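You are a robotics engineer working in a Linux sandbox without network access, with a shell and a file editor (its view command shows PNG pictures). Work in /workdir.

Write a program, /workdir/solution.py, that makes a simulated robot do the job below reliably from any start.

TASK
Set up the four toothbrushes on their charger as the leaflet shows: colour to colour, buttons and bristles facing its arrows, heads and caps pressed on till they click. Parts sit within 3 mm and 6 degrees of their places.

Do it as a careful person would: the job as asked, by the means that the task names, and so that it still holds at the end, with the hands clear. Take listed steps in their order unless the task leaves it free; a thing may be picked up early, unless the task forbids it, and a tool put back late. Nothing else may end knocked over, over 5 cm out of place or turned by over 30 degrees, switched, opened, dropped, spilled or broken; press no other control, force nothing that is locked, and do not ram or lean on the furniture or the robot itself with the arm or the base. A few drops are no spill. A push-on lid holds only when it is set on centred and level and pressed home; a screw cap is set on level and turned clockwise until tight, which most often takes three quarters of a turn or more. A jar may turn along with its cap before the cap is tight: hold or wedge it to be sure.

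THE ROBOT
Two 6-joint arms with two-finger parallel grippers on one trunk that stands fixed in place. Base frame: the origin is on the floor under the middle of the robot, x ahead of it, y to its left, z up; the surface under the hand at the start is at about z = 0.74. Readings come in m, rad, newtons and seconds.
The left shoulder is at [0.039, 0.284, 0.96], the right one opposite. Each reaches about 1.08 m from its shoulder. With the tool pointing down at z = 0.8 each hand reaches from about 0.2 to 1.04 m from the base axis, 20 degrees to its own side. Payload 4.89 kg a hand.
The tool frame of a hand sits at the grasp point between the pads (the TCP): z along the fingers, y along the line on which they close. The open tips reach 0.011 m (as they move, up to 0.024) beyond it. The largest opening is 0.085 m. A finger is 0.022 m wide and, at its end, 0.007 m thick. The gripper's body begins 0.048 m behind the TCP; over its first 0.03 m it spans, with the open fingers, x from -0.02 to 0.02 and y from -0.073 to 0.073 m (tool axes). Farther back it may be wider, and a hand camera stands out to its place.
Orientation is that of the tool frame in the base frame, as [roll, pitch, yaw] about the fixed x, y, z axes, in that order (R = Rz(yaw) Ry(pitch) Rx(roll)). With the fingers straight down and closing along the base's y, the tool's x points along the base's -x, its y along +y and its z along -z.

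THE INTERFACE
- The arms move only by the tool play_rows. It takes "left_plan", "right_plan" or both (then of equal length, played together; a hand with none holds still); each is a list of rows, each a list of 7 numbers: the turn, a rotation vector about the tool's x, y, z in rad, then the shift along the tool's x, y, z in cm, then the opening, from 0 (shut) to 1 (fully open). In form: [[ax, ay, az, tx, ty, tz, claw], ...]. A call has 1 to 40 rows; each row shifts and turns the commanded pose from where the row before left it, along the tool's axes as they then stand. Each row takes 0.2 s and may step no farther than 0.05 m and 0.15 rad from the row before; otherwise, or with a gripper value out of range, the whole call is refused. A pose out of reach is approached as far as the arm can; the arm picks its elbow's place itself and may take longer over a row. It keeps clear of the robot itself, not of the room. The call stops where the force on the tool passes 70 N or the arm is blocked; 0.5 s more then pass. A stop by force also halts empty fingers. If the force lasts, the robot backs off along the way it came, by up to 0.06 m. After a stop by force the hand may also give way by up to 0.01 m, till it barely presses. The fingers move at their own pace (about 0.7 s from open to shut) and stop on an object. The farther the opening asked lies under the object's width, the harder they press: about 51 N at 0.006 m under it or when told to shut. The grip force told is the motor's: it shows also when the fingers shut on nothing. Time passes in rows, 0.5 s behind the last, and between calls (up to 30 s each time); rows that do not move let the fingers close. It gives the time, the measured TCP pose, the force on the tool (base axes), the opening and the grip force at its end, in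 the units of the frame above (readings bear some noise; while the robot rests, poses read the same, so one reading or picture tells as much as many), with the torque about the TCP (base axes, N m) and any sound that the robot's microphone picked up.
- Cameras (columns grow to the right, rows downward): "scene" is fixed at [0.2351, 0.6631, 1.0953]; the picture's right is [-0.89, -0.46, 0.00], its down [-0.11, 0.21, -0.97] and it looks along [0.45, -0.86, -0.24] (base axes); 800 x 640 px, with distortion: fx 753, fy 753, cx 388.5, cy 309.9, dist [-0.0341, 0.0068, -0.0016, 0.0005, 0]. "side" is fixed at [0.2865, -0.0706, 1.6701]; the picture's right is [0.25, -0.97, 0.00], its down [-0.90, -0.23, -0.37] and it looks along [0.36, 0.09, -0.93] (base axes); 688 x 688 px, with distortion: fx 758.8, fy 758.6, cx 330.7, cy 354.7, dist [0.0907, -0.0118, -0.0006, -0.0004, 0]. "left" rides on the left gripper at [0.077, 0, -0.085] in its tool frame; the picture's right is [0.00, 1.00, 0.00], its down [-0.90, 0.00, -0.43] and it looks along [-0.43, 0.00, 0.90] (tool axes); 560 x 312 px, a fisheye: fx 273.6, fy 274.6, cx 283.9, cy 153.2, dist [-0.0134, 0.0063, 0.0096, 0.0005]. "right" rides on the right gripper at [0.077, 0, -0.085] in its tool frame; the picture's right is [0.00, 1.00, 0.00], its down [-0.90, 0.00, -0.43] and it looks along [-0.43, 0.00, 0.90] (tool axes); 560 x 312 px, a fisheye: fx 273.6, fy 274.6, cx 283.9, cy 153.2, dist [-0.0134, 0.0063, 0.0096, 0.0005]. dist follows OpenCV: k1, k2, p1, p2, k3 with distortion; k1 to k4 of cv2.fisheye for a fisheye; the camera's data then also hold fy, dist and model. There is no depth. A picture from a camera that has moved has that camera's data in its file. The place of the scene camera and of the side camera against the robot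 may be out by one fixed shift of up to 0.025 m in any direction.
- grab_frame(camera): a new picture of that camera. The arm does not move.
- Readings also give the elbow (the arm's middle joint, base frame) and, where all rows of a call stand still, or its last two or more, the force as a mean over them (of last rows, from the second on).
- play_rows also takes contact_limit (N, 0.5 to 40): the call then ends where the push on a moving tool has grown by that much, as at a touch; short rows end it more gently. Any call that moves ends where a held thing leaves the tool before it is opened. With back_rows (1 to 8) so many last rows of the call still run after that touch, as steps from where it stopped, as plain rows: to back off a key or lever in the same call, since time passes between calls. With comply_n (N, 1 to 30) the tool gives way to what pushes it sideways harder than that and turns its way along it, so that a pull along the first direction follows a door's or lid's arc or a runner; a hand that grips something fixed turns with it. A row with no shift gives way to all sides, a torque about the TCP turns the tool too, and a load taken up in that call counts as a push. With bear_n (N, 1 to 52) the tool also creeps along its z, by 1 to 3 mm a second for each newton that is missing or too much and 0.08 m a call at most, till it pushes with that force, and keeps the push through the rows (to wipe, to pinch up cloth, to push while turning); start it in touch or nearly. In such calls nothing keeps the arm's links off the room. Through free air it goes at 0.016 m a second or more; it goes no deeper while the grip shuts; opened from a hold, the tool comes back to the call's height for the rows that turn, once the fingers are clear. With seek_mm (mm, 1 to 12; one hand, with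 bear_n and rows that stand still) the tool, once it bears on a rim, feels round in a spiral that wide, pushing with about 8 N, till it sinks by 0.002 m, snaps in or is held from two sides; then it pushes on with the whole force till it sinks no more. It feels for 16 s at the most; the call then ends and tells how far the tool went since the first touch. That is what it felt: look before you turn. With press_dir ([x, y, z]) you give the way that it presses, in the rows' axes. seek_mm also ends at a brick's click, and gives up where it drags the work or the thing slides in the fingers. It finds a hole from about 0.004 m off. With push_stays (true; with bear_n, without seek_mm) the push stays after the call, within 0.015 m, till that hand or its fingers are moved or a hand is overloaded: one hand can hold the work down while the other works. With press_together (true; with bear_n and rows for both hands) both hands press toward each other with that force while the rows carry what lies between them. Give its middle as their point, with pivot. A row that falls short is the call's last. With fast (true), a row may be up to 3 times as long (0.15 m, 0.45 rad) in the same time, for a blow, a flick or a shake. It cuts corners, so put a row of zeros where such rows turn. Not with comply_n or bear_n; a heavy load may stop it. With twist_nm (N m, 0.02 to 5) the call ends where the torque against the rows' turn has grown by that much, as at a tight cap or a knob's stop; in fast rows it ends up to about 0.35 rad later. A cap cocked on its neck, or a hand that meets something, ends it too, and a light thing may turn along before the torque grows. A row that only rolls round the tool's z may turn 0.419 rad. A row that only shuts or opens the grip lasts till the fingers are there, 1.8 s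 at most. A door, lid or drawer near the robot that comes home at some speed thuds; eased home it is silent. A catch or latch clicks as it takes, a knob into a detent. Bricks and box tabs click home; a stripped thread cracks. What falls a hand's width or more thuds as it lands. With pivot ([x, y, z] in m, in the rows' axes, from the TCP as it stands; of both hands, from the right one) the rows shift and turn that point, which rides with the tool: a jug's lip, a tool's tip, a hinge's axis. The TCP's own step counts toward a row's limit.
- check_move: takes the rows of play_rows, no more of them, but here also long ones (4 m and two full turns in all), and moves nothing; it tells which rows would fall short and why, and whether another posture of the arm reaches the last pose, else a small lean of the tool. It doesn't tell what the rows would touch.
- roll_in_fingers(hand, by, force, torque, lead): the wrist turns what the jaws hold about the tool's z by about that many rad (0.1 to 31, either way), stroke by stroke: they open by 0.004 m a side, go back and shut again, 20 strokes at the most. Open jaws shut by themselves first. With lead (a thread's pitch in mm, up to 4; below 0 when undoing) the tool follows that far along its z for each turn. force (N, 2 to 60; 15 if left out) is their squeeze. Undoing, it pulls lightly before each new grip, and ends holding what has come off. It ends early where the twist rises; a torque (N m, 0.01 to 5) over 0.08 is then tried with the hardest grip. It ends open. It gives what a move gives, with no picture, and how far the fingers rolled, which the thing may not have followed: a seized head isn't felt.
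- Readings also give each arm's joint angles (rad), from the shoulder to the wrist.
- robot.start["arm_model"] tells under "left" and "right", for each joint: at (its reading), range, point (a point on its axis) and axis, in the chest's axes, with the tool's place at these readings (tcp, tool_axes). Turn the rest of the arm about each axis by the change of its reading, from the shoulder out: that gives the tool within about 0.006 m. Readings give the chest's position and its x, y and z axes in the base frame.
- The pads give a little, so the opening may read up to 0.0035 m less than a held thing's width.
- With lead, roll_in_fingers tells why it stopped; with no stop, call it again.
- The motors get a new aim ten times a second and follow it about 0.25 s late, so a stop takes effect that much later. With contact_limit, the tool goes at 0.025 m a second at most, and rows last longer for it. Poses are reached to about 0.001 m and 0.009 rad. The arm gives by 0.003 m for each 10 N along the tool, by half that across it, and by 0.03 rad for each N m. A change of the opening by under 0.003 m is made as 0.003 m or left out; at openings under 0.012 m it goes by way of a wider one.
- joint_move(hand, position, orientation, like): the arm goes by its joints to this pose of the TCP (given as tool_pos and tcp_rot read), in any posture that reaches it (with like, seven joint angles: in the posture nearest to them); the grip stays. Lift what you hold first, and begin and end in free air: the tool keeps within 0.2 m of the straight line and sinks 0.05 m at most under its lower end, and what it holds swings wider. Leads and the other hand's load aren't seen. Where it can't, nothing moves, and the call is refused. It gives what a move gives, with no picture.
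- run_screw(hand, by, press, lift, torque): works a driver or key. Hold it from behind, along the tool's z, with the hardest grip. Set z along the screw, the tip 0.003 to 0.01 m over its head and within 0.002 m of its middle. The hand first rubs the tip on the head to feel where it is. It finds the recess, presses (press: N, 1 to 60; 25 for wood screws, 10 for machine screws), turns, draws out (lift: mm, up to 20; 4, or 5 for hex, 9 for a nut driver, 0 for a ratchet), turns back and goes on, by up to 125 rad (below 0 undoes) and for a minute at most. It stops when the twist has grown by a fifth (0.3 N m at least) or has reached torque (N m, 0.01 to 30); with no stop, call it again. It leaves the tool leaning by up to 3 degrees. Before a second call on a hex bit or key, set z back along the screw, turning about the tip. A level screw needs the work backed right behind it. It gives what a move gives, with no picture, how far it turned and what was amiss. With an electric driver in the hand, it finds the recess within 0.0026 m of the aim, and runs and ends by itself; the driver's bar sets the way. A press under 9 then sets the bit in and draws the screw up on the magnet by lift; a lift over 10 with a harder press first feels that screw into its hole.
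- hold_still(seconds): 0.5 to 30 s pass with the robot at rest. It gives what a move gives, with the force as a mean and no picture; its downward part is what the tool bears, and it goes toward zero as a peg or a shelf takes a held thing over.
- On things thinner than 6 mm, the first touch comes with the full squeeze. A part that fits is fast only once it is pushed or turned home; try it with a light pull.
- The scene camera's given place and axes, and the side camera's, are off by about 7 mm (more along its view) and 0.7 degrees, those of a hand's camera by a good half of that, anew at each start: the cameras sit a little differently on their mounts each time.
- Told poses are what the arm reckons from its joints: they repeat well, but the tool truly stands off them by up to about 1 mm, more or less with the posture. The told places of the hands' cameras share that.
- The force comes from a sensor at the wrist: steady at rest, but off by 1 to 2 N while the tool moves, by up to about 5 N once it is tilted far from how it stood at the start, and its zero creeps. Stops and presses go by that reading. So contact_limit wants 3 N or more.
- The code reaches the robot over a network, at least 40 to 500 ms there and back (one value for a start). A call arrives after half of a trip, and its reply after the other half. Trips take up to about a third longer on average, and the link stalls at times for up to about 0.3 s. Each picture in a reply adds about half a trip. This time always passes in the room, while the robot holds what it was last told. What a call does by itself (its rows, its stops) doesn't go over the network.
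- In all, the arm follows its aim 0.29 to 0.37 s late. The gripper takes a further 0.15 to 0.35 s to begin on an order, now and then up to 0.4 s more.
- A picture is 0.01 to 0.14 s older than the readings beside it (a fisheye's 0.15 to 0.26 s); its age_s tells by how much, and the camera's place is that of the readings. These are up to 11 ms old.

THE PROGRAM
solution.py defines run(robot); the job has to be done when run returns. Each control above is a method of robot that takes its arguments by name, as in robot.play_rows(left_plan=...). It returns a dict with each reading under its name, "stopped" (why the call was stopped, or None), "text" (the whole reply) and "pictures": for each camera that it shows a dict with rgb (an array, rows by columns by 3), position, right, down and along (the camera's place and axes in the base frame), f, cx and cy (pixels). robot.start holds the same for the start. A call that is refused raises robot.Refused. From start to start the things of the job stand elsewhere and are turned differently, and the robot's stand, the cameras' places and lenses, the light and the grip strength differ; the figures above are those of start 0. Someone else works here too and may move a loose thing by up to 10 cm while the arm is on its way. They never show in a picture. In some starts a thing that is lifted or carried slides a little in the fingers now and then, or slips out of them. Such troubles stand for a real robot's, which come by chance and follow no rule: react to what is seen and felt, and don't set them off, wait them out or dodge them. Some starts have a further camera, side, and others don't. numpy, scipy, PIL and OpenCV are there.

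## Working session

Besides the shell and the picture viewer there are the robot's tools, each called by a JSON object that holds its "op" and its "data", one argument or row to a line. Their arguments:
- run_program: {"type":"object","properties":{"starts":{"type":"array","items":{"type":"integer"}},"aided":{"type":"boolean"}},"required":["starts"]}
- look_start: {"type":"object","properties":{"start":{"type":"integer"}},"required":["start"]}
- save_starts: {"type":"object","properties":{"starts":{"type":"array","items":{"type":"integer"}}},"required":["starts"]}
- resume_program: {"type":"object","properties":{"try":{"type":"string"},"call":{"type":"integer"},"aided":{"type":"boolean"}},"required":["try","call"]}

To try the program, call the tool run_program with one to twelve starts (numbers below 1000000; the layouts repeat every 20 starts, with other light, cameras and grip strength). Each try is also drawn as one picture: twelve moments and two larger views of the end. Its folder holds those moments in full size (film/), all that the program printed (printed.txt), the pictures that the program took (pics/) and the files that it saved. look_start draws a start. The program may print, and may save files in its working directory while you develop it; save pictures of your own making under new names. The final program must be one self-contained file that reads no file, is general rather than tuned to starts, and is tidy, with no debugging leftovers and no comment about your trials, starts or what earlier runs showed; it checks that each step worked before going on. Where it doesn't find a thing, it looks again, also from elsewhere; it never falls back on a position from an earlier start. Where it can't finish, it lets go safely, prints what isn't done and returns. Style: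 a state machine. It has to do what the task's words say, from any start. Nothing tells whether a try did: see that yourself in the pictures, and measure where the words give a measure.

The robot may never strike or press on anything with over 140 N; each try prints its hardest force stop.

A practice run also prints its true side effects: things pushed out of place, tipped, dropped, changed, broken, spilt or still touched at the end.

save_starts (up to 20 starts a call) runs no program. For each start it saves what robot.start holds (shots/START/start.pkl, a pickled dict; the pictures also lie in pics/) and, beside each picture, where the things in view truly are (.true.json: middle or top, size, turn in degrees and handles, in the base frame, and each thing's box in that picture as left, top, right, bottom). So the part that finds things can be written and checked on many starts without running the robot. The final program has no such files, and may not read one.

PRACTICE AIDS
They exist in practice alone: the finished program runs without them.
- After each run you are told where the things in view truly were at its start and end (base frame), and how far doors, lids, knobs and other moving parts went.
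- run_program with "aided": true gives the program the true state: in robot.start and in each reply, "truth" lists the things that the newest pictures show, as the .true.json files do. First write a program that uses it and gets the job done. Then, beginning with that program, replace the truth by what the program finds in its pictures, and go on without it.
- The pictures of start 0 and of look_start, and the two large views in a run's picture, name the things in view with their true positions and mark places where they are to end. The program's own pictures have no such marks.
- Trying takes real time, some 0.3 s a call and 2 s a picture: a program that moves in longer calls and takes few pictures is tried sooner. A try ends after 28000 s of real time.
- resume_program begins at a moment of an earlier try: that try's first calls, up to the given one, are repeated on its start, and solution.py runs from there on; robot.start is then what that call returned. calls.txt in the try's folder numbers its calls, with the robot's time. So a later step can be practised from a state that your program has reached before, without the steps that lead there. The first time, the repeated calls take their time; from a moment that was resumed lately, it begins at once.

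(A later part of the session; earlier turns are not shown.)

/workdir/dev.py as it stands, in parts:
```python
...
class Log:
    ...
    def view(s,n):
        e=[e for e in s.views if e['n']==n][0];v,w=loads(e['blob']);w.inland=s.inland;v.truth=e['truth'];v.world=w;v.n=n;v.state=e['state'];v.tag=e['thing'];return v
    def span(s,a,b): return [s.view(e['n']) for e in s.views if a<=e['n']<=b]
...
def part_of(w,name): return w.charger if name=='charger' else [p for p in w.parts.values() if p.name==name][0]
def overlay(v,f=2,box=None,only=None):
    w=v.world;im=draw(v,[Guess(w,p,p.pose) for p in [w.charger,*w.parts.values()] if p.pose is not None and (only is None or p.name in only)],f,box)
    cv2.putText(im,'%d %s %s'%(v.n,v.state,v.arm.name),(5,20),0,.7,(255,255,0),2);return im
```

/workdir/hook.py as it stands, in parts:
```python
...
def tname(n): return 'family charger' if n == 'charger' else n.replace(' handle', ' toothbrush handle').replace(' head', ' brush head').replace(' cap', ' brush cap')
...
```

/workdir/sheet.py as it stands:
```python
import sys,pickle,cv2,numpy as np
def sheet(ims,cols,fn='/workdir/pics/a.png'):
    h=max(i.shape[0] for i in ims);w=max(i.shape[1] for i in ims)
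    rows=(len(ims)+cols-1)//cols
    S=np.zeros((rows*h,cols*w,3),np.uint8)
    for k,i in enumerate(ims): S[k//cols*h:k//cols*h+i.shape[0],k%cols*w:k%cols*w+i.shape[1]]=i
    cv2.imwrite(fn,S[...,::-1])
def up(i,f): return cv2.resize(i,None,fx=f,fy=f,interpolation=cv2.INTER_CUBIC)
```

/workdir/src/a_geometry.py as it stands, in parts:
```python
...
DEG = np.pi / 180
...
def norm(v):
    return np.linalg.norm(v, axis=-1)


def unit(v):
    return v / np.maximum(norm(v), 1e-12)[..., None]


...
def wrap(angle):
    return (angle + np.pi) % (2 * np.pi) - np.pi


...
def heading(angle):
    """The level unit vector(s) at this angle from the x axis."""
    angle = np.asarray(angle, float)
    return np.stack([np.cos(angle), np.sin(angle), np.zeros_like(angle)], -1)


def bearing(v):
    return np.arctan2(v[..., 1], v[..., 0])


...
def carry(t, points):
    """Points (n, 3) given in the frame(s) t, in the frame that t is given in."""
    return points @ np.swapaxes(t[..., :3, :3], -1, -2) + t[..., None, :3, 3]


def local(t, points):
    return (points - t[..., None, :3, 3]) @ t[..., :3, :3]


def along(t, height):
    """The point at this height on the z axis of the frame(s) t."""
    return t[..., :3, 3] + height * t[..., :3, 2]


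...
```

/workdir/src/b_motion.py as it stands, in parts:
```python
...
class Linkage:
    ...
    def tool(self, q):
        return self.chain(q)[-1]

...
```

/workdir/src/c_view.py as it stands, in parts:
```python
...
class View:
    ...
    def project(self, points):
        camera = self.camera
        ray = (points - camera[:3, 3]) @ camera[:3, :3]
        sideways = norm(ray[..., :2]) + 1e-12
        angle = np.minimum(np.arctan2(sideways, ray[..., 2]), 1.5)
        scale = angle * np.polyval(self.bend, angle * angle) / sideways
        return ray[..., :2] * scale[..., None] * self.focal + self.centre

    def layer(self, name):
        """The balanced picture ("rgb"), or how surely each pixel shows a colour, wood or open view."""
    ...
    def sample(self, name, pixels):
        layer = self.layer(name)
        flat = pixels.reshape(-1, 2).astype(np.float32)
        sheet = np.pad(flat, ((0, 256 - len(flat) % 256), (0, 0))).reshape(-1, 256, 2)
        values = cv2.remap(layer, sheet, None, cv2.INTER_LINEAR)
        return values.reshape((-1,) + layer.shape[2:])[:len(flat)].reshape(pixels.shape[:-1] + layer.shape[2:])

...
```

View /workdir/pics/a.png

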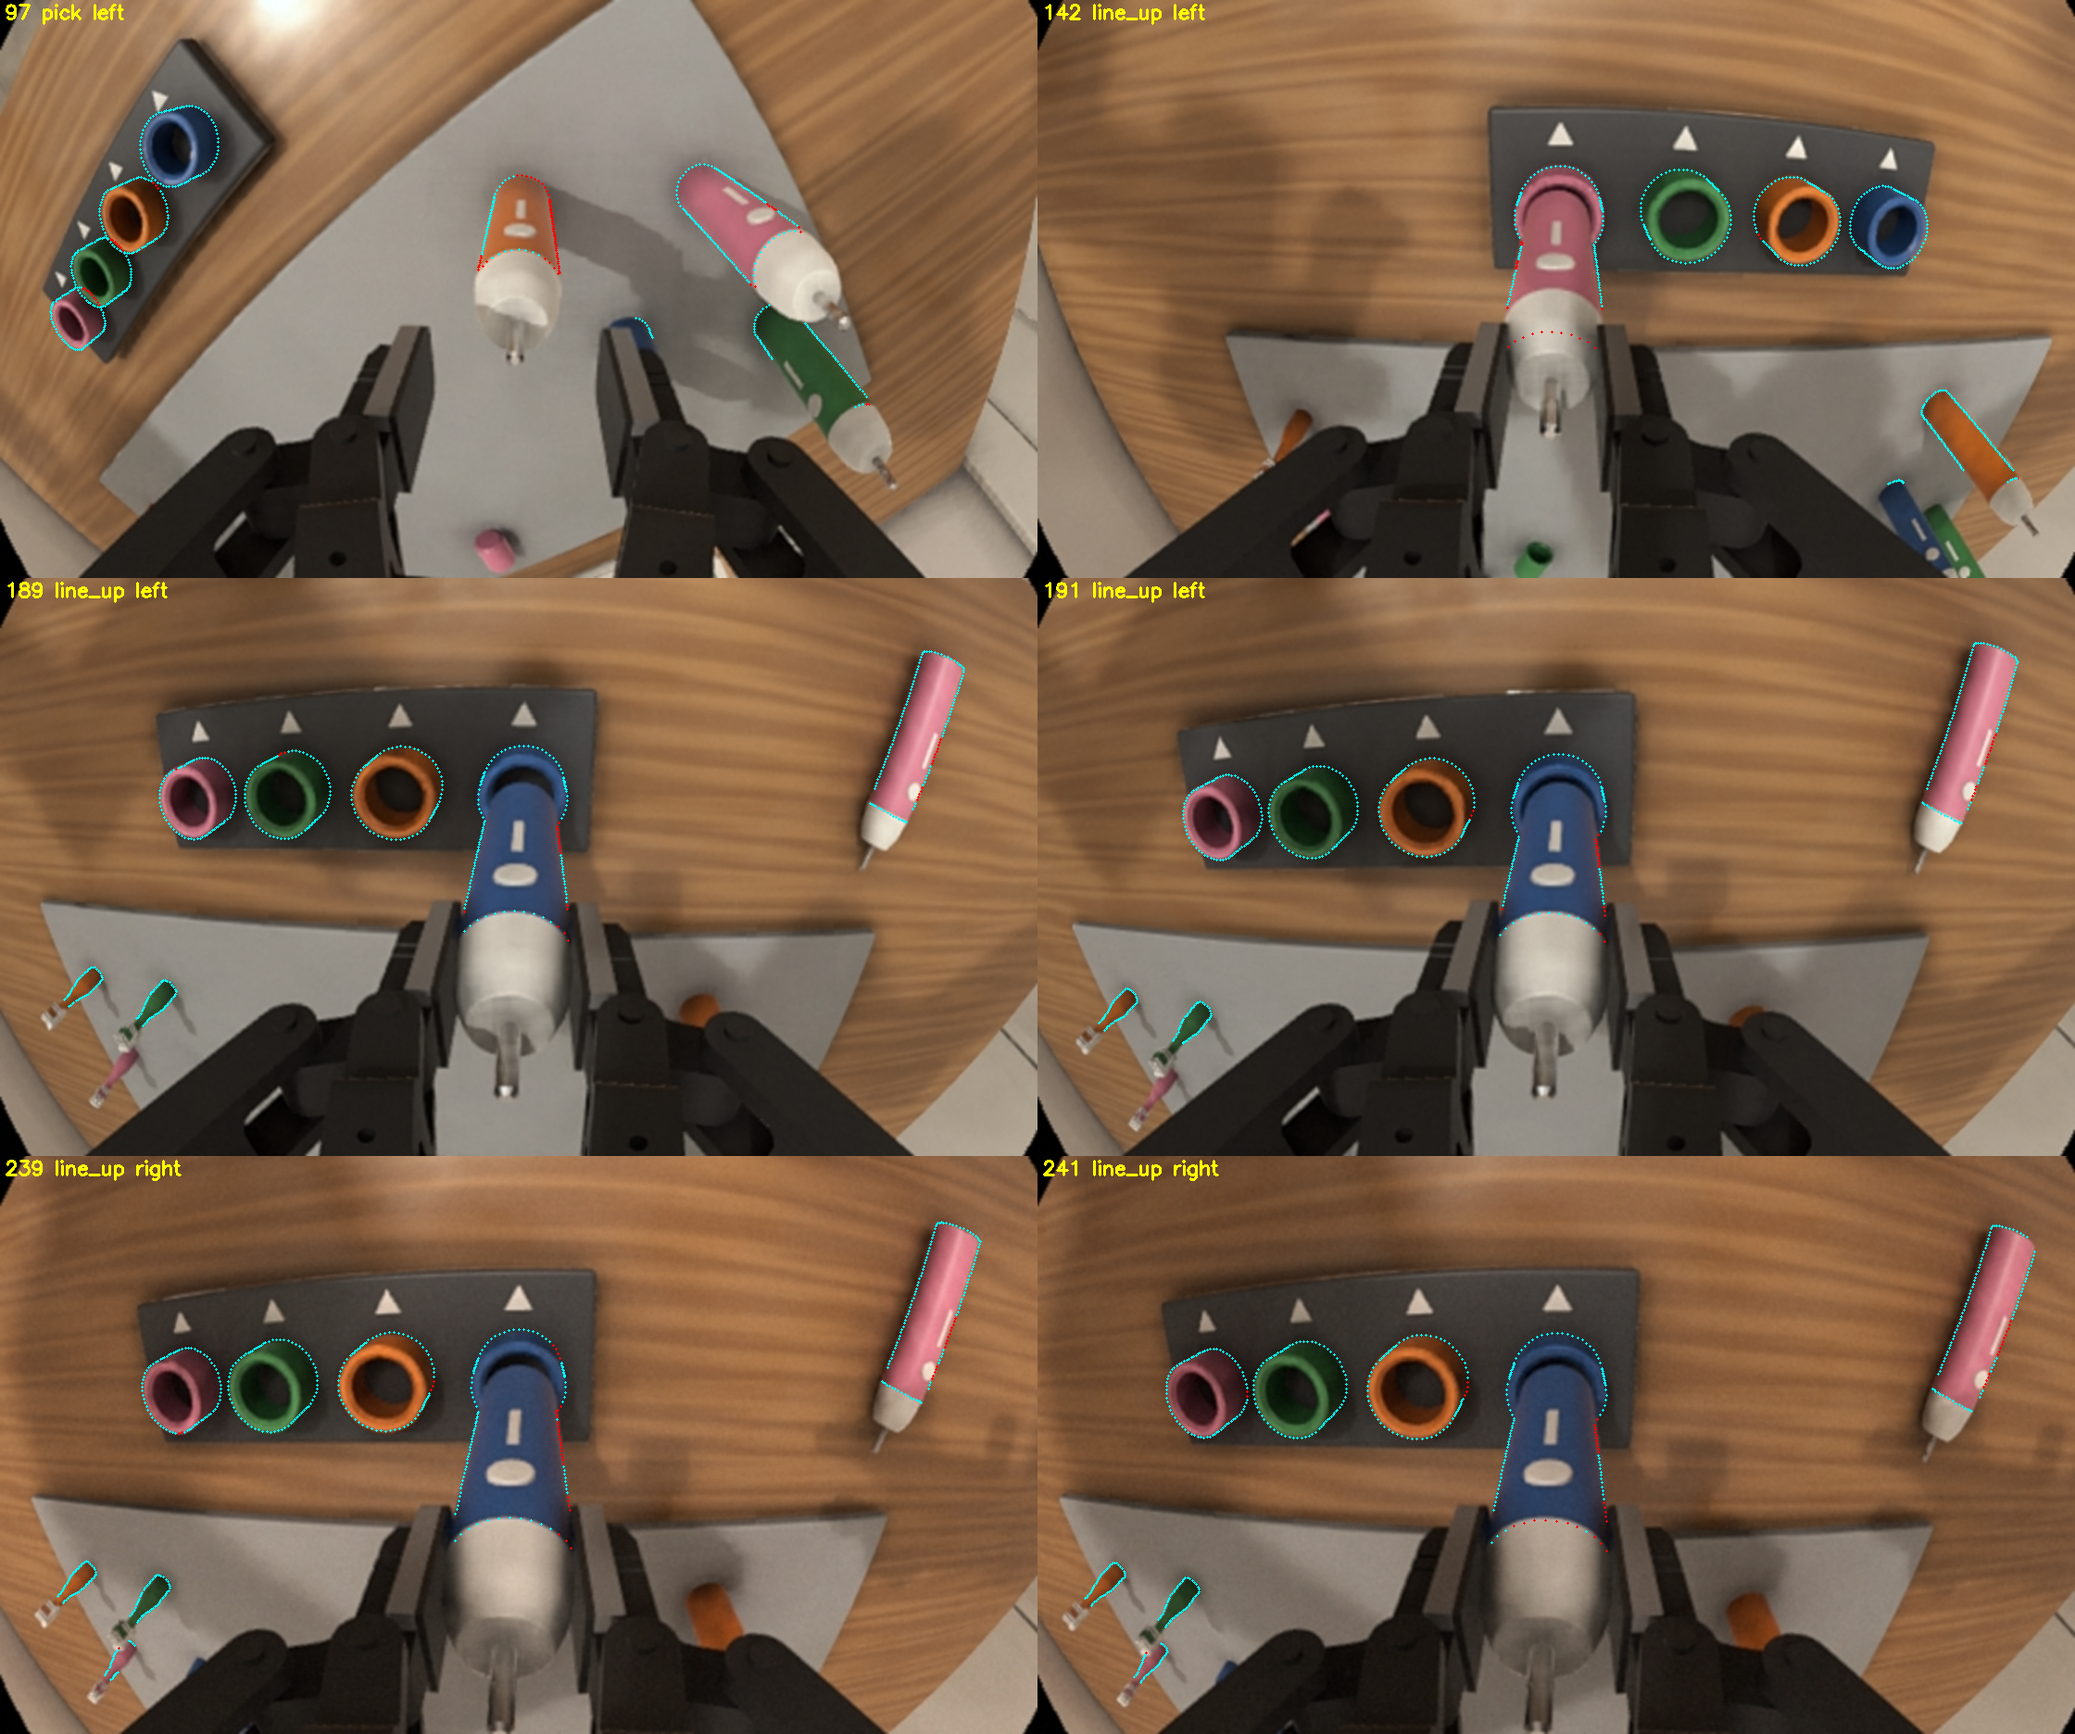

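```bash
cd /workdir && cat > t13.py <<'E'
from dev import *
for nme in sys.argv[1:]:
  L=Log(nme);print(nme)
  last=None
  for e in L.views:
    if e['state'] in ('survey','calibrate','plan_part'): continue
    v=L.view(e['n'])
    for a in v.world.arms:
        if a.held and a is v.arm and a.held.name!='charger':
            t=v.truth.get(tname(a.held.name))
            print(e['n'],e['state'],a.held.name,a.name,'w',a.width,(local(a.tool,np.array([t['centre']]))[0]*1e3).round(1),t['tilt'],round(wrap(t['yaw']*DEG-bearing(a.tool[:3,1]))/DEG))
    if e['state']=='pick': print('-')
E
OMP_NUM_THREADS=1 python t13.py 007_start0 007_start1 | awk '{k=$3 $4 $5 $7 $NF; print}' | head -150; grep -h "left the" runs/007_start*/trace.txt | grep SETB | cut -c1-150
```

```text
007_start0
-
-
-
142 line_up pink handle left w 0.0228 [-0.1  0.2 63.1] 1 179
-
189 line_up blue handle left w 0.0281 [-0.3  0.6 40.7] 2 -179
191 line_up blue handle left w 0.0281 [-0.2  0.3 40.1] 2 -180
197 line_up blue handle left w 0.0281 [-0.1 -0.1 39.6] 3 -180
199 line_up blue handle left w 0.0281 [-0.   0.2 40.1] 1 -180
205 line_up blue handle left w 0.0281 [ 0.6 -0.4 40. ] 4 -180
207 line_up blue handle left w 0.0281 [-0.1  0.2 39.8] 1 -180
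213 line_up blue handle left w 0.0281 [ 0.  -0.3 40.4] 3 -180
215 line_up blue handle left w 0.0281 [-0.1 -0.3 39.7] 1 -180
217 set_down blue handle left w 0.0281 [ 0.1 -0.4 40.4] 3 -180
-
239 line_up blue handle right w 0.0281 [ 0.6 -0.  41. ] 1 -180
241 line_up blue handle right w 0.0281 [ 1.5  0.2 41. ] 1 180
247 line_up blue handle right w 0.0281 [ 1.3  0.6 41.1] 4 180
249 line_up blue handle right w 0.0281 [ 0.8 -0.3 40.8] 1 -180
255 line_up blue handle right w 0.0281 [ 1.5 -0.4 40.9] 4 180
257 line_up blue handle right w 0.0281 [ 1.1  0.7 40.6] 0 180
263 line_up blue handle right w 0.0281 [ 0.5  0.4 40. ] 4 180
265 line_up blue handle right w 0.0281 [ 0.6 -0.1 40.1] 1 -180
267 set_down blue handle right w 0.0281 [ 1.   0.9 40.5] 3 -180
-
288 line_up blue handle right w 0.0281 [-0.5 -0.3 41.6] 0 -179
290 line_up blue handle right w 0.0281 [-0.1  0.3 40.8] 0 -180
296 line_up blue handle right w 0.0281 [ 0.6  0.1 41.8] 4 -179
298 line_up blue handle right w 0.0281 [-0.2  0.3 41.9] 0 -179
304 line_up blue handle right w 0.0281 [ 0.  -0.4 41.6] 4 -179
306 line_up blue handle right w 0.0281 [ 0.5  0.4 41.5] 1 -179
312 line_up blue handle right w 0.0281 [ 0.3  0.4 41.5] 2 -179
314 line_up blue handle right w 0.0281 [ 0.7  0.5 40.8] 1 -180
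316 set_down blue handle right w 0.0281 [ 0.2 -0.1 41.5] 3 -179
-
337 line_up blue handle right w 0.0213 [-12.6   1.2  65.2] 18 -177
-
384 line_up green handle left w 0.0281 [ 0.5 -0.  41.3] 0 178
386 line_up green handle left w 0.0281 [ 0.2  0.2 41.4] 0 178
392 line_up green handle left w 0.0281 [ 0.3 -0.  41.6] 4 179
394 line_up green handle left w 0.0281 [ 0.4 -0.4 41.7] 0 178
400 line_up green handle left w 0.0281 [ 0.6 -0.1 42.1] 4 178
402 line_up green handle left w 0.0281 [ 0.4 -0.6 42. ] 0 178
408 line_up green handle left w 0.0281 [ 0.  -0.4 41.4] 3 178
410 line_up green handle left w 0.0281 [ 0.1 -0.4 41.4] 0 178
-
454 set_down pink handle left w 0.0281 [13.6  0.7 39.9] 0 175
-
476 line_up pink handle right w 0.0281 [ 1.1  0.4 40.2] 1 179
478 set_down pink handle right w 0.0281 [ 1.2  0.4 40.1] 0 179
-
499 line_up pink handle right w 0.0281 [ 0.4 -0.1 40.8] 1 179
501 set_down pink handle right w 0.0281 [ 0.6  0.7 41.2] 0 175
-
522 line_up pink handle right w 0.0281 [ 0.4  0.  41.8] 0 -179
524 set_down pink handle right w 0.0281 [ 0.2 -0.4 42.1] 0 -179
-
545 line_up pink handle right w 0.0277 [ 0.8  0.5 42.1] 0 174
547 line_up pink handle right w 0.0277 [ 0.8  0.4 41.4] 0 174
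553 line_up pink handle right w 0.0277 [ 0.5  0.1 42.2] 4 174
555 line_up pink handle right w 0.0277 [-0.3 -0.4 41.7] 0 174
561 line_up pink handle right w 0.0277 [ 0.2 -0.2 41.7] 3 174
563 line_up pink handle right w 0.0277 [ 0.6 -0.4 41.8] 0 174
569 line_up pink handle right w 0.0277 [ 0.2 -0.4 41.7] 3 174
571 line_up pink handle right w 0.0277 [ 0.3  0.  41.4] 0 174
573 set_down pink handle right w 0.0277 [ 1.  -0.2 41.6] 4 175
-
594 line_up pink handle right w 0.0281 [-0.   0.1 41.2] 1 -179
596 set_down pink handle right w 0.0281 [ 0.2  0.7 41.2] 0 -178
-
617 line_up pink handle right w 0.0281 [ 0.1  0.4 41.9] 0 177
619 line_up pink handle right w 0.0281 [ 0.2 -0.1 42. ] 0 178
625 line_up pink handle right w 0.0281 [ 0.2  0.2 41.9] 3 177
627 line_up pink handle right w 0.0281 [ 0.2  0.1 42. ] 0 178
633 line_up pink handle right w 0.0281 [ 0.3  0.4 42.1] 3 177
635 line_up pink handle right w 0.0281 [ 0.7 -0.3 41.3] 0 177
641 line_up pink handle right w 0.0281 [ 0.2  0.3 42.1] 3 177
643 line_up pink handle right w 0.0281 [ 0.7  0.3 41.6] 0 177
645 set_down pink handle right w 0.0281 [ 0.6 -0.5 42.2] 3 177
-
666 line_up pink handle right w 0.0281 [-0.5  0.2 41.9] 0 179
668 line_up pink handle right w 0.0281 [ 0.5  0.2 41.2] 0 179
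674 line_up pink handle right w 0.0281 [ 0.4  0.4 42. ] 3 179
676 set_down pink handle right w 0.0281 [ 0.6  0.2 42. ] 0 179
-
697 line_up pink handle right w 0.0277 [ 0.1  0.3 40.6] 0 174
699 line_up pink handle right w 0.0277 [ 0.2  0.2 40.7] 0 175
705 line_up pink handle right w 0.0277 [-0.2  0.  40.9] 3 174
707 line_up pink handle right w 0.0277 [ 0.2  0.5 40.9] 0 175
713 line_up pink handle right w 0.0277 [-0.1  0.3 40.3] 4 174
715 line_up pink handle right w 0.0277 [-0.4 -0.1 41.2] 0 175
721 line_up pink handle right w 0.0277 [-0.  -0.3 40.7] 4 174
723 line_up pink handle right w 0.0277 [ 0.4 -0.1 40.6] 0 174
725 set_down pink handle right w 0.0277 [ 0.2  0.1 40.7] 3 174
-
746 line_up pink handle right w 0.0277 [ 0.1 -0.2 41.5] 0 173
748 line_up pink handle right w 0.0277 [-0.5 -0.6 42.4] 0 174
754 line_up pink handle right w 0.0277 [-0.2 -0.4 42.1] 3 173
756 line_up pink handle right w 0.0277 [ 0.3 -0.1 41.5] 0 173
762 line_up pink handle right w 0.0277 [ 0.  -0.4 41.9] 3 173
764 line_up pink handle right w 0.0277 [ 0.6 -0.3 41.8] 0 173
770 line_up pink handle right w 0.0277 [-0.4  0.1 42.1] 3 173
772 line_up pink handle right w 0.0277 [ 0.3  0.3 41.8] 0 173
774 set_down pink handle right w 0.0277 [-0.3  0.3 41.6] 4 173
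-
795 line_up pink handle right w 0.0281 [ 1.  -0.3 42. ] 0 179
797 line_up pink handle right w 0.0281 [ 0.5  0.2 41.9] 0 179
803 line_up pink handle right w 0.0281 [ 0.4 -0.3 42.2] 2 179
805 line_up pink handle right w 0.0281 [ 0.6 -0.2 41.4] 0 179
811 line_up pink handle right w 0.0281 [-0.  -0.1 41.4] 2 179
813 line_up pink handle right w 0.0281 [ 0.5  0.  42.2] 0 179
819 line_up pink handle right w 0.0281 [ 0.8 -0.2 42.1] 2 179
821 line_up pink handle right w 0.0281 [ 0.8  0.2 41.9] 0 179
823 set_down pink handle right w 0.0281 [-0.  -0.  41.9] 3 179
-
844 line_up pink handle right w 0.0281 [ 0.1  0.6 40.2] 1 -178
846 set_down pink handle right w 0.0281 [ 0.6  0.4 41.1] 0 -178
-
-
899 set_down green handle left w 0.0277 [-27.9   0.3  19.1] 0 103
-
-
-
007_start1
-
-
-
-
-
228 line_up orange handle left w 0.0281 [-0.5 -0.4 41. ] 0 -179
230 line_up orange handle left w 0.0281 [-0.5 -0.4 40.8] 0 -179
237 line_up orange handle left w 0.0281 [ 0.  -0.2 40.4] 2 -179
239 line_up orange handle left w 0.0281 [-0.7  0.1 40.3] 1 -179
245 line_up orange handle left w 0.0281 [-0.1 -0.  40.6] 2 -179
247 line_up orange handle left w 0.0281 [-0.7  0.3 40.6] 0 -179
253 line_up orange handle left w 0.0281 [-0.1 -0.8 40.7] 2 -178
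255 line_up orange handle left w 0.0281 [ 0.   0.4 40.7] 0 -179
257 set_down orange handle left w 0.0281 [-0.5  0.3 41.1] 1 -179
-
279 line_up orange handle left w 0.0281 [-1.1  0.5 42.1] 1 180
281 line_up orange handle left w 0.0281 [-0.8  0.4 41.4] 0 180
287 line_up orange handle left w 0.0281 [-0.6 -0.1 42.3] 2 179
289 line_up orange handle left w 0.0281 [-0.6 -0.1 41.7] 0 180
295 line_up orange handle left w 0.0281 [-0.6  0.1 41.5] 2 180
297 line_up orange handle left w 0.0281 [-1.  0. 42.] 0 180
-
320 line_up pink handle left w 0.0281 [-6.2  0.6 41.2] 0 179
322 line_up pink handle left w 0.0281 [-5.7  0.5 40.5] 0 179
328 line_up pink handle left w 0.0281 [-6.2 -0.4 41.6] 4 179
[144 329s] SETBACK the left arm stopped on its way: stopped in row 15 (left hand): the held thing left the tool; the commanded pose is now the measure
[411 909s] SETBACK the left arm stopped on its way: stopped in row 32 (left hand): the held thing left the tool; the commanded pose is now the measure
```

```bash
cd /workdir && grep -h -B3 "no longer where" runs/007_start*/trace.txt | grep "fit pick" | cut -c1-120; grep -h "SETB" runs/007_start*/trace.txt | cut -d']' -f2 | cut -c1-70| sort | uniq -c; cat > t12.py <<'E'
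from dev import *
ims=[]
for r in ('007_start0','007_start1'):
  L=Log(r)
  for e in [e for e in L.views if e['thing']=='orange handle' and e['state'] in('pick','plan_part')][:3]:
    v=L.view(e['n']);p=part_of(v.world,'orange handle')
    rgb=v.layer('rgb');hsv=cv2.cvtColor(cv2.GaussianBlur(rgb,(0,0),.7),cv2.COLOR_RGB2HSV)
    c=v.project(along(p.pose,.05)[None])[0]
    print(r,e['n'],v.arm.palette.wood,v.arm.palette.white,np.median(hsv[...,1][v.layer('wood')>.9]),hsv[int(c[1]),int(c[0])-20:int(c[0])+21:4].round(2).T)
    for im in (v.raw,np.dstack([(np.clip(hsv[...,1],0,1)*255).astype(np.uint8)]*3),np.dstack([(v.layer('orange')*255).astype(np.uint8)]*3)):
        ims.append(up(cv2.getRectSubPix(im,(90,130),tuple(map(float,c))),2))
sheet(ims,9)
E
OMP_NUM_THREADS=1 python t12.py
```

```text
[97 213s]    fit pick [0.44] moved 0.4 0.1 orange handle [0.5878 0.1662 0.8203] tilt 0.2 yaw -128.7 | err [-0.2  0.2  0.
[857 1983s]    fit pick [0.44] moved 0.6 0.1 orange handle [0.5878 0.1664 0.8204] tilt 0.2 yaw -132.0 | err [-0.2  0.4  
[909 2099s]    fit pick [0.31] moved 0.2 0.0 green handle [0.4928 0.3401 0.8102] tilt 0.1 yaw -167.8 | err [-0.2 -0.9  0
[944 2176s]    fit pick [0.44] moved 0.4 0.1 orange handle [0.5878 0.1662 0.8203] tilt 0.2 yaw -131.9 | err [-0.2  0.2  
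[1018 2354s]    fit pick [0.28] moved 0.4 0.0 green handle [0.493  0.3405 0.8102] tilt 0.1 yaw -165.0 | err [ 0.  -0.5  
      1  SETBACK the blue handle cannot be made out where it was
      4  SETBACK the blue handle does not go on
      1  SETBACK the blue handle does not show in the fingers
      9  SETBACK the button of the blue handle does not show
      1  SETBACK the button of the pink handle does not show
      1  SETBACK the green handle does not go on
      2  SETBACK the green handle is no longer where it was
      1  SETBACK the left arm stopped on its way: stopped in row 15 (left hand
      1  SETBACK the left arm stopped on its way: stopped in row 32 (left hand
      1  SETBACK the orange handle does not go on
      3  SETBACK the orange handle is no longer where it was
     19  SETBACK the pink handle does not go on
      6  SETBACK the pink handle has slid too far in the fingers
007_start0 92 0.45056772 [1.0670553  1.0080645  0.92368424] 0.4340465 [[ 19.26  23.44  24.23  24.24  23.78  22.92  22.22  22.82  21.93  20.93  16.5 ]
 [  0.21   0.68   0.76   0.78   0.77   0.55   0.47   0.73   0.71   0.66   0.32]
 [146.1  150.79 136.68 129.28 128.34 129.   124.   123.36 122.56 120.64 123.79]]
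007_start0 94 0.45056772 [1.0670553  1.0080645  0.92368424] 0.4260045 [[ 17.64  21.47  23.53  24.49  24.86  25.47  25.64  25.51  25.53  24.51  22.22]
 [  0.2    0.62   0.71   0.74   0.75   0.76   0.78   0.77   0.76   0.73   0.48]
 [112.31 138.22 144.79 150.48 155.44 160.27 168.17 175.17 174.22 169.69 165.12]]
007_start0 97 0.45056772 [1.0670553  1.0080645  0.92368424] 0.43893608 [[ 17.71  22.51  22.76  21.7   19.87  19.48  19.04  19.25  18.88  18.21   9.87]
 [  0.09   0.56   0.63   0.51   0.31   0.24   0.18   0.37   0.54   0.46   0.12]
 [147.11 177.47 173.7  167.71 168.09 175.68 169.21 141.59 142.97 146.04 103.  ]]
007_start1 213 0.4478299 [1.1061453  1.007874   0.88606125] 0.4280582 [[ 16.75  23.51  24.31  24.43  24.34  20.73  20.71  22.67  22.2   20.86  14.31]
 [  0.2    0.68   0.74   0.78   0.77   0.35   0.29   0.74   0.72   0.66   0.25]
 [156.24 166.39 164.22 151.86 148.91 156.32 155.85 143.   144.15 144.4  145.53]]
007_start1 215 0.4478299 [1.1061453  1.007874   0.88606125] 0.42112845 [[ 16.29  22.02  24.01  24.18  24.42  25.46  25.25  25.42  25.11  24.25  20.39]
 [  0.21   0.63   0.71   0.73   0.73   0.76   0.76   0.77   0.76   0.71   0.36]
 [127.64 139.43 142.65 143.95 148.47 153.43 160.3  165.39 167.98 172.18 163.48]]
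007_start1 218 0.4478299 [1.1061453  1.007874   0.88606125] 0.43848225 [[ 13.24  22.44  22.5   17.31  17.52  16.25  19.38  20.32  19.9   18.46  15.14]
 [  0.06   0.54   0.61   0.16   0.08   0.08   0.16   0.53   0.58   0.46   0.11]
 [148.87 187.43 180.53 199.43 202.41 199.88 173.26 150.31 160.13 161.39 120.38]]
```

View /workdir/pics/a.png

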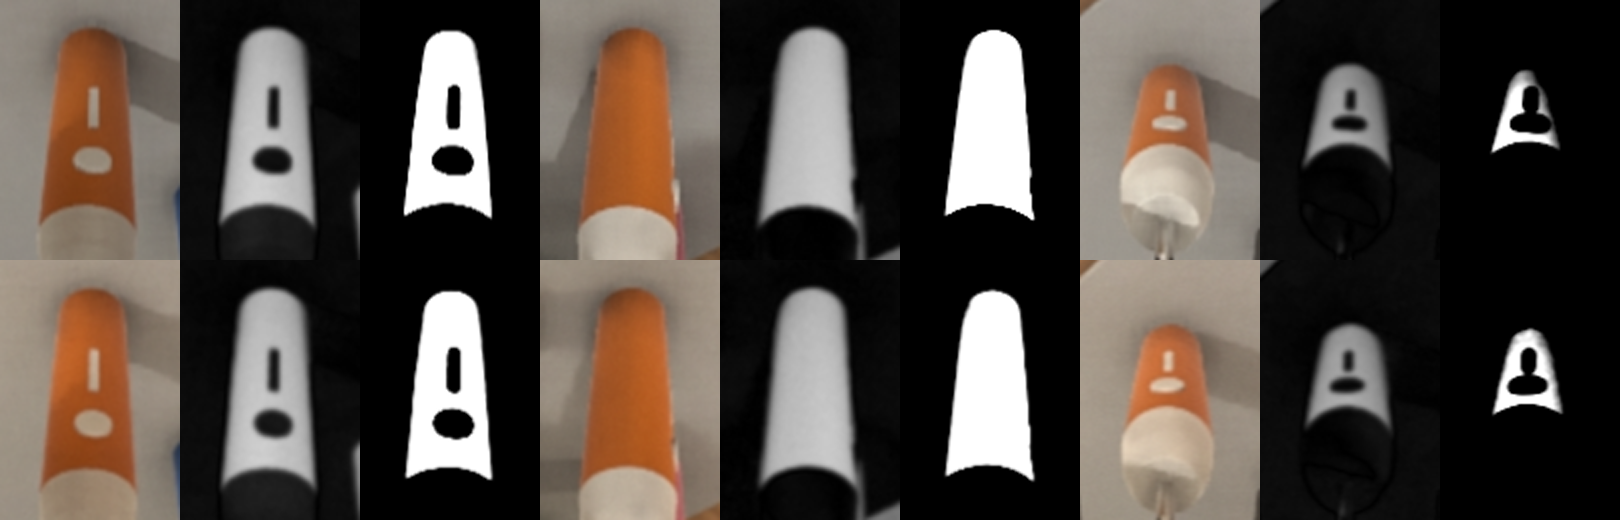

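```bash
cd /workdir && grep -n -B7 "button of the blue" runs/007_start1/trace.txt | head -20 | cut -c1-220; grep -B8 "cannot be made" runs/007_start*/trace.txt | cut -c1-200; grep -B12 "^\[909" runs/007_start0/trace.txt | grep -v found| cut -c1-220
```

```text
653-[989 2160s] plan_part cpu 171 blue handle [0.7368 0.0385 0.8205] tilt 0.1 yaw 90.0 | err [-0.2 -0.5  0.5] T 0 -66.0
654-[994 2170s] pick cpu 172 blue handle [0.7368 0.0388 0.8204] tilt 0.0 yaw -66.0 | err [-0.2 -0.2  0.4] T 0 -66.0
655-[994 2170s]    plan left seat cost 0.86 w 0.028 at [  0.  -0. 111.] pick z [ 0.  0. -1.] x [-0.1  -0.99 -0.  ] place z [-0. -0. -1.] x [-0.5  -0.87  0.  ] [ 0.48  -0.07   0.867]
656-[996 2174s]    fit pick [0.68] moved 0.2 0.1 blue handle [0.7368 0.0386 0.8203] tilt 0.1 yaw -66.0 | err [-0.2 -0.4  0.3] T 0 -66.0
657-[999 2181s]       left z 0.8621 F [-1. -0.  0.] w 0.0277   ['left_mean force', 'right_mean force']
658-[1000 2183s] line_up cpu 172 
659-[1006 2197s]    fit see_in_hand [0.78] moved 11.2 1.7 blue handle [ 0.4832 -0.0657  0.8606] tilt 1.2 yaw -90.3 | err [ 2.2  5.3 -7.4] T 1 -90.0
660:[1006 2197s] SETBACK the button of the blue handle does not show
--
667-[1017 2222s] pick cpu 174 blue handle [ 0.6779 -0.0577  0.82  ] tilt 0.0 yaw -173.8 | err [-0.1  0.3  0. ] T 0 -174.0
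668-[1017 2222s]    plan right seat cost 0.73 w 0.028 at [ -0.  -0. 111.] pick z [ 0.  0. -1.] x [-0.99  0.15 -0.  ] place z [-0. -0. -1.] x [-0.26 -0.97  0.  ] [ 0.48  -0.07   0.867]
669-[1018 2225s]       right z 0.8841 F [ 0. -1.  1.] w 0.0421   ['left_mean force', 'right_mean force']
670-[1020 2228s]    fit pick [0.83] moved 0.5 0.1 blue handle [ 0.678  -0.0581  0.82  ] tilt 0.1 yaw -173.8 | err [ 0.  -0.1 -0. ] T 0 -174.0
671-[1023 2235s]       right z 0.8605 F [-0.  1.  2.] w 0.0277   ['left_mean force', 'right_mean force']
672-[1024 2237s] line_up cpu 174 
673-[1030 2253s]    fit see_in_hand [0.88] moved 9.0 5.4 blue handle [ 0.4796 -0.0701  0.8746] tilt 4.8 yaw -88.6 | err [-0.4 -0.1  5.6] T 1 -91.0
674:[1030 2253s] SETBACK the button of the blue handle does not show
--
681-[1036 2266s] plan_part cpu 175 blue handle [ 0.6799 -0.0601  0.8179] tilt 0.3 yaw -150.0 | err [ 0.9 -0.1 -2.1] T 0 -155.0
682-[1041 2276s] pick cpu 176 blue handle [ 0.6786 -0.0602  0.82  ] tilt 0.0 yaw -156.0 | err [-0.4 -0.2 -0. ] T 0 -155.0
runs/007_start0/trace.txt-[972 2220s]       found green head [ 0.5946 -0.2247  0.7852] tilt 0.0 yaw 89.8 | err [ 0.6 -0.7  0.2] T 0 -80.0
runs/007_start0/trace.txt-[972 2220s]       found pink head [ 0.6841 -0.3154  0.7852] tilt 0.0 yaw 90.0 | err [ 0.1 -0.4  0.2] T 0 -140.0
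runs/007_start0/trace.txt-[972 2220s]       found blue cap [ 0.7713 -0.2092  0.7621] tilt 90.0 yaw 38.0 | err [ 0.3 -0.2  0.1] T 89 37.0
runs/007_start0/trace.txt-[972 2220s]       found orange cap [0.7845 0.1427 0.7617] tilt 90.0 yaw -99.8 | err [ 0.5 -2.3 -0.3] T 89 -100.0
runs/007_start0/trace.txt-[972 2220s]       found green cap [ 0.7325 -0.1517  0.7617] tilt 90.0 yaw -31.7 | err [-0.5  0.3 -0.3] T 89 158.0
runs/007_start0/trace.txt-[972 2220s]       found pink cap [ 0.7905 -0.0187  0.7624] tilt 90.0 yaw 159.6 | err [ 1.5 -0.7  0.4] T 89 -20.0
runs/007_start0/trace.txt-[972 2220s] choose cpu 250 orange handle [0.5877 0.1658 0.8206] tilt 0.0 yaw 90.1 | err [-0.3 -0.2  0.6] T 0 -130.0
runs/007_start0/trace.txt-[972 2220s] plan_part cpu 250 blue handle [ 0.3517 -0.3012  0.81  ] tilt 0.1 yaw 89.9 | err [-0.3 -1.2  0. ] T 0 -84.0
runs/007_start0/trace.txt:[984 2275s] SETBACK the blue handle cannot be made out where it was
[891 2055s]       left z 0.8505 F [ 1.  0. -0.] w 0.0426   ['left_mean force', 'right_mean force']
[893 2058s]    fit pick [0.98] moved 0.4 0.2 green handle [0.6205 0.3215 0.7613] tilt 83.7 yaw 166.8 | err [ 0.5 -0.5  0.3] T 84 -41.0
[896 2065s]       left z 0.7832 F [-1.  0.  0.] w 0.0277   ['left_mean force', 'right_mean force']
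[897 2067s] set_down cpu 209 
[899 2073s]    fit see_in_hand [0.72] moved 13.3 6.9 green handle [0.4753 0.3393 0.8359] tilt 7.1 yaw 90.4 | err [-4.7 -0.7  0.9] T 0 -167.0
[899 2073s]    fit see_in_hand [0.71] moved 13.4 6.8 green handle [0.4752 0.3393 0.8358] tilt 7.0 yaw 90.4 | err [-4.8 -0.7  0.8] T 0 -167.0
[901 2079s]       left z 0.8413 F [-2. -3.  1.] w 0.0277 stopped in row 12 (left hand): the force  ['stopped in row 12 (left hand)']
[902 2080s]       left z 0.8413 F [-2. -3.  1.] w 0.0414   ['left_mean force', 'right_mean force']
[903 2083s] plan_again cpu 209 
[903 2083s] plan_part cpu 209 green handle [0.4798 0.3401 0.8117] tilt 0.2 yaw 90.2 | err [-13.2  -0.9   1.7] T 0 -168.0
[907 2093s] pick cpu 210 green handle [0.4927 0.3403 0.8103] tilt 0.0 yaw -167.8 | err [-0.3 -0.7  0.3] T 0 -168.0
[907 2093s]    plan left seat cost 0.24 w 0.028 at [ -0.  -0. 111.] pick z [ 0. -0. -1.] x [-0.21  0.98 -0.  ] place z [ 0.  0. -1.] x [-1. -0. -0.] [ 0.44  -0.072  0.868]
[909 2099s]    fit pick [0.31] moved 0.2 0.0 green handle [0.4928 0.3401 0.8102] tilt 0.1 yaw -167.8 | err [-0.2 -0.9  0.2] T 0 -168.0
[909 2099s] SETBACK the green handle is no longer where it was
[909 2099s] recover cpu 210 
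[909 2099s] survey cpu 210 
```

```bash
cd /workdir && cat > show.py <<'E'
from dev import *
ims=[];f=1.3
for a in sys.argv[1:]:
    if a.startswith('f='): f=float(a[2:])
    elif 'start' in a: L=Log(a)
    elif '-' in a: ims+=[overlay(v,f) for v in L.span(*map(int,a.split('-')))]
    else: ims.append(overlay(L.view(int(a)),f))
sheet(ims,min(len(ims),3 if f<1.5 else 2 if f<2.5 else 1))
E
OMP_NUM_THREADS=1 python show.py f=1.2 007_start1 1000-1006 1024-1030 007_start0 909 899 972-980
```

```text
(no output)
```

View /workdir/pics/a.png

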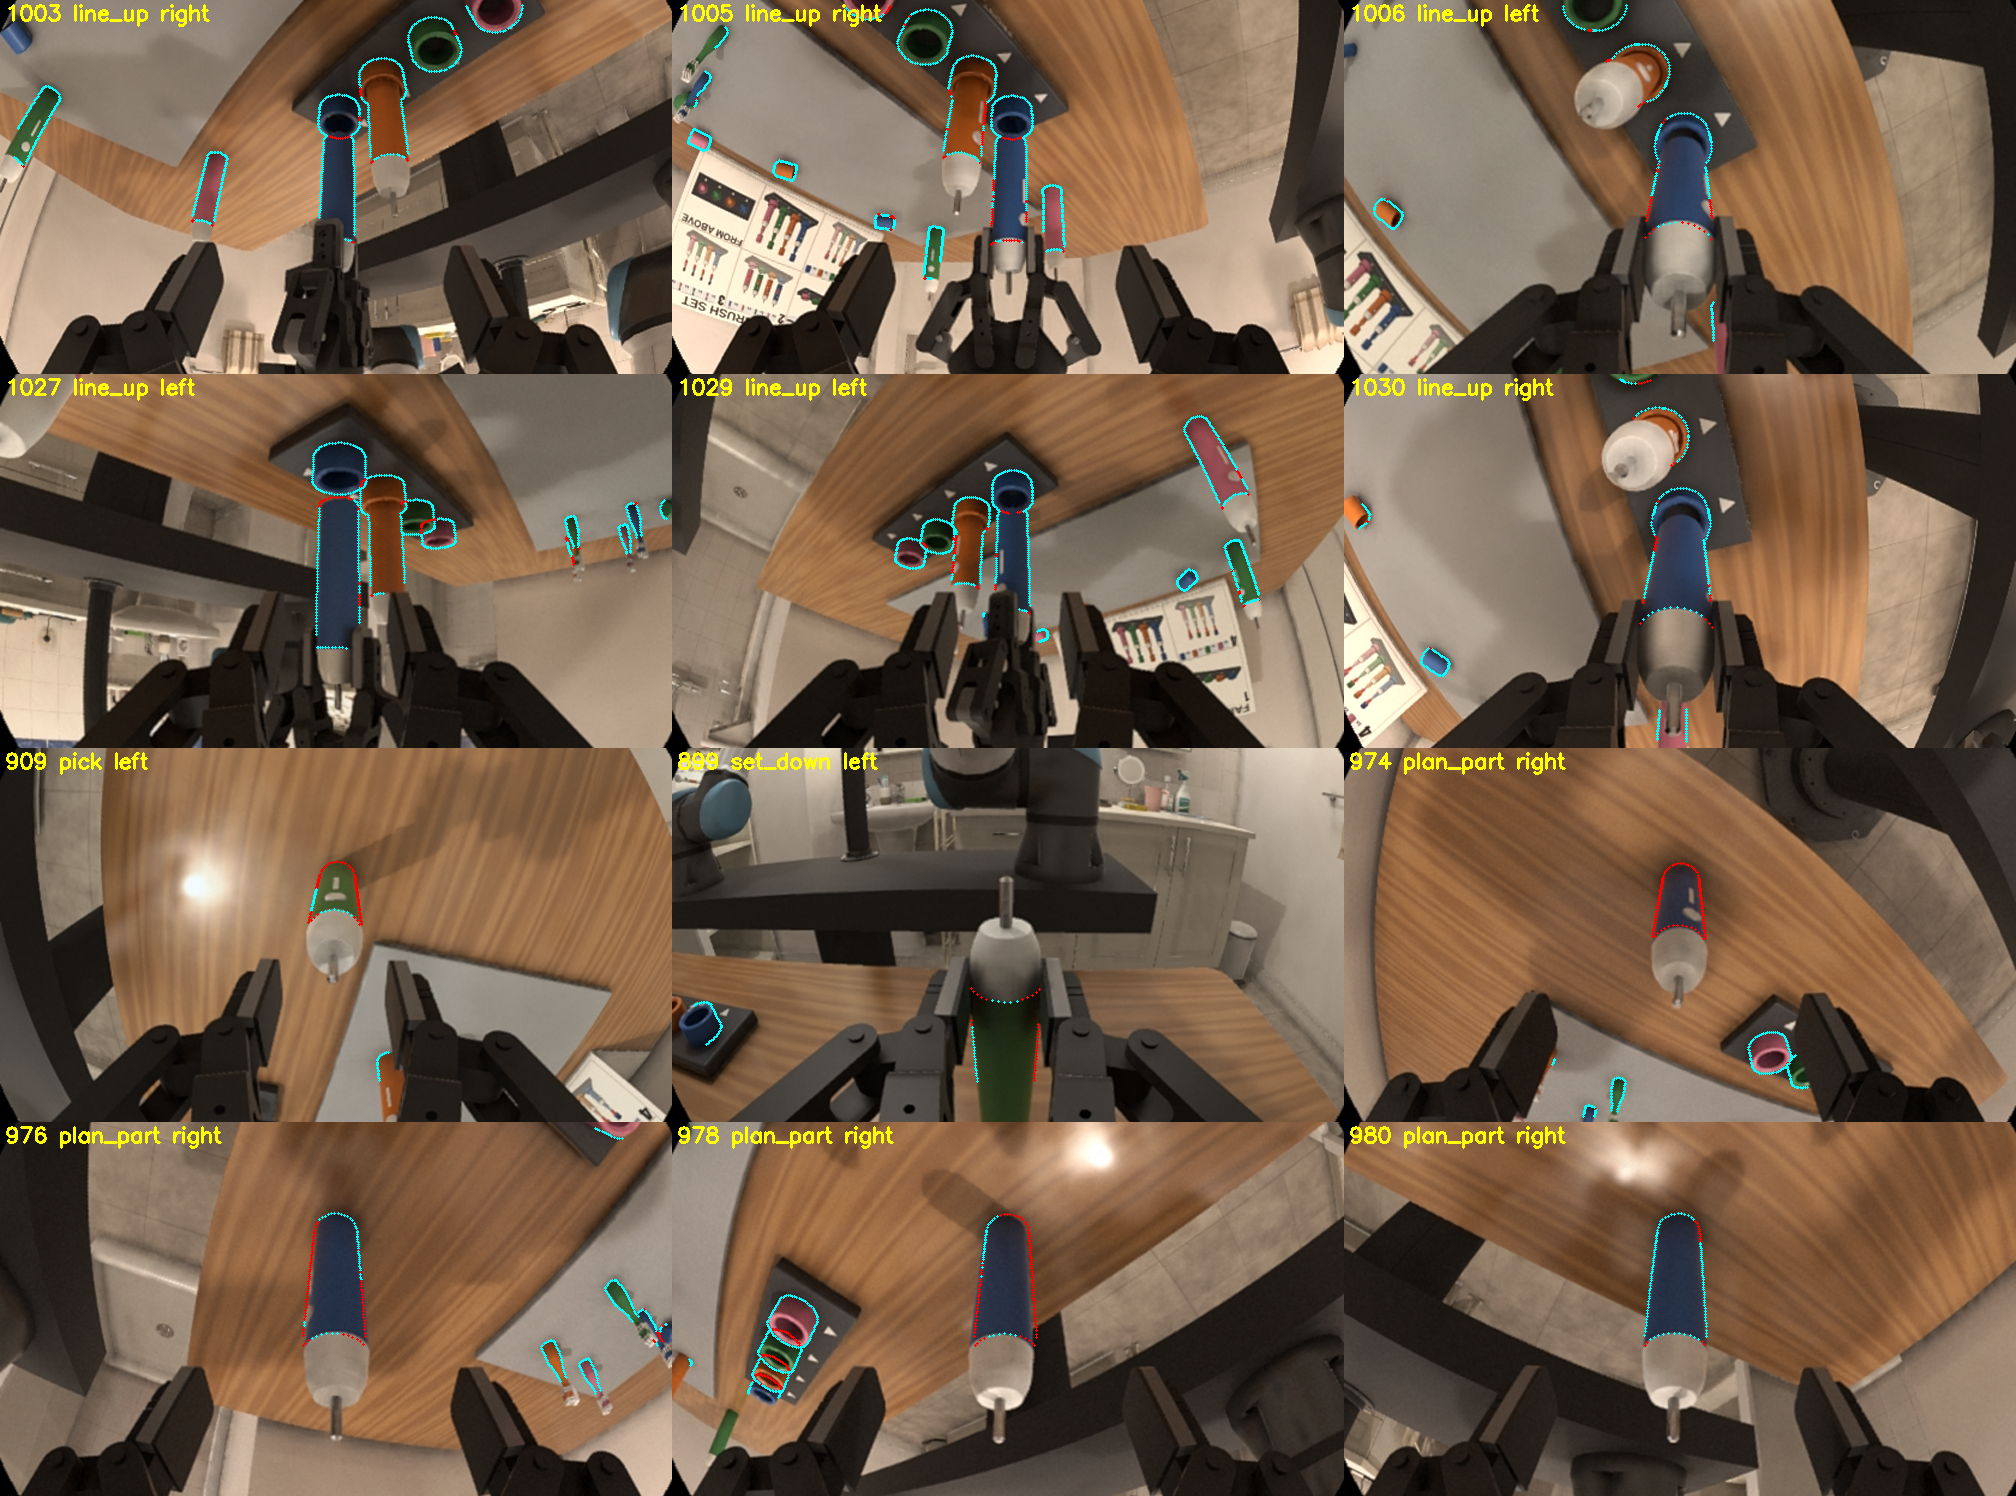

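```bash
cd /workdir && cat > t14.py <<'E'
from dev import *
ims=[];pl=[]
for r,n,name in [('007_start0',909,'green handle'),('007_start0',974,'blue handle'),('007_start0',978,'blue handle'),('007_start0',980,'blue handle'),('007_start0',241,'blue handle'),('007_start0',97,'orange handle'),('007_start0',899,'green handle'),('007_start1',228,'orange handle')]:
    v=Log(r).view(n);p=part_of(v.world,name)
    eye=local(p.pose,v.eye[None])[0];a=bearing(eye);c=np.arccos(.014/norm(eye[:2]))
    e=v.project(carry(p.pose,.014*heading(np.array([a-c,a+c]))+.04*Z))
    d=unit(e[1]-e[0]);w=norm(e[1]-e[0]);s=np.arange(-10,w+10,.25)
    line=e[0]+s[:,None]*d;rgb=v.sample('rgb',line);m=v.sample(p.colour,line)
    im=np.full((260,480,3),255,np.uint8);x=(s+10)/(w+20)*480
    for k,col in enumerate([(255,0,0),(0,160,0),(0,0,255)]): cv2.polylines(im,[np.c_[x,255-rgb[:,k]*1.3].astype(np.int32)],0,col)
    cv2.polylines(im,[np.c_[x,255-m*40].astype(np.int32)],0,(0,0,0))
    for t in (0,w): xx=int((t+10)/(w+20)*480);cv2.line(im,(xx,0),(xx,260),(0,0,0))
    cv2.putText(im,'%d w=%.0f'%(n,w),(5,15),0,.5,(0,0,0))
    ims.append(np.vstack([up(cv2.getRectSubPix(v.raw,(120,70),tuple(map(float,e.mean(0)))),4),im]))
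sheet(ims,4)
E
OMP_NUM_THREADS=1 python t14.py
```

```text
(no output)
```

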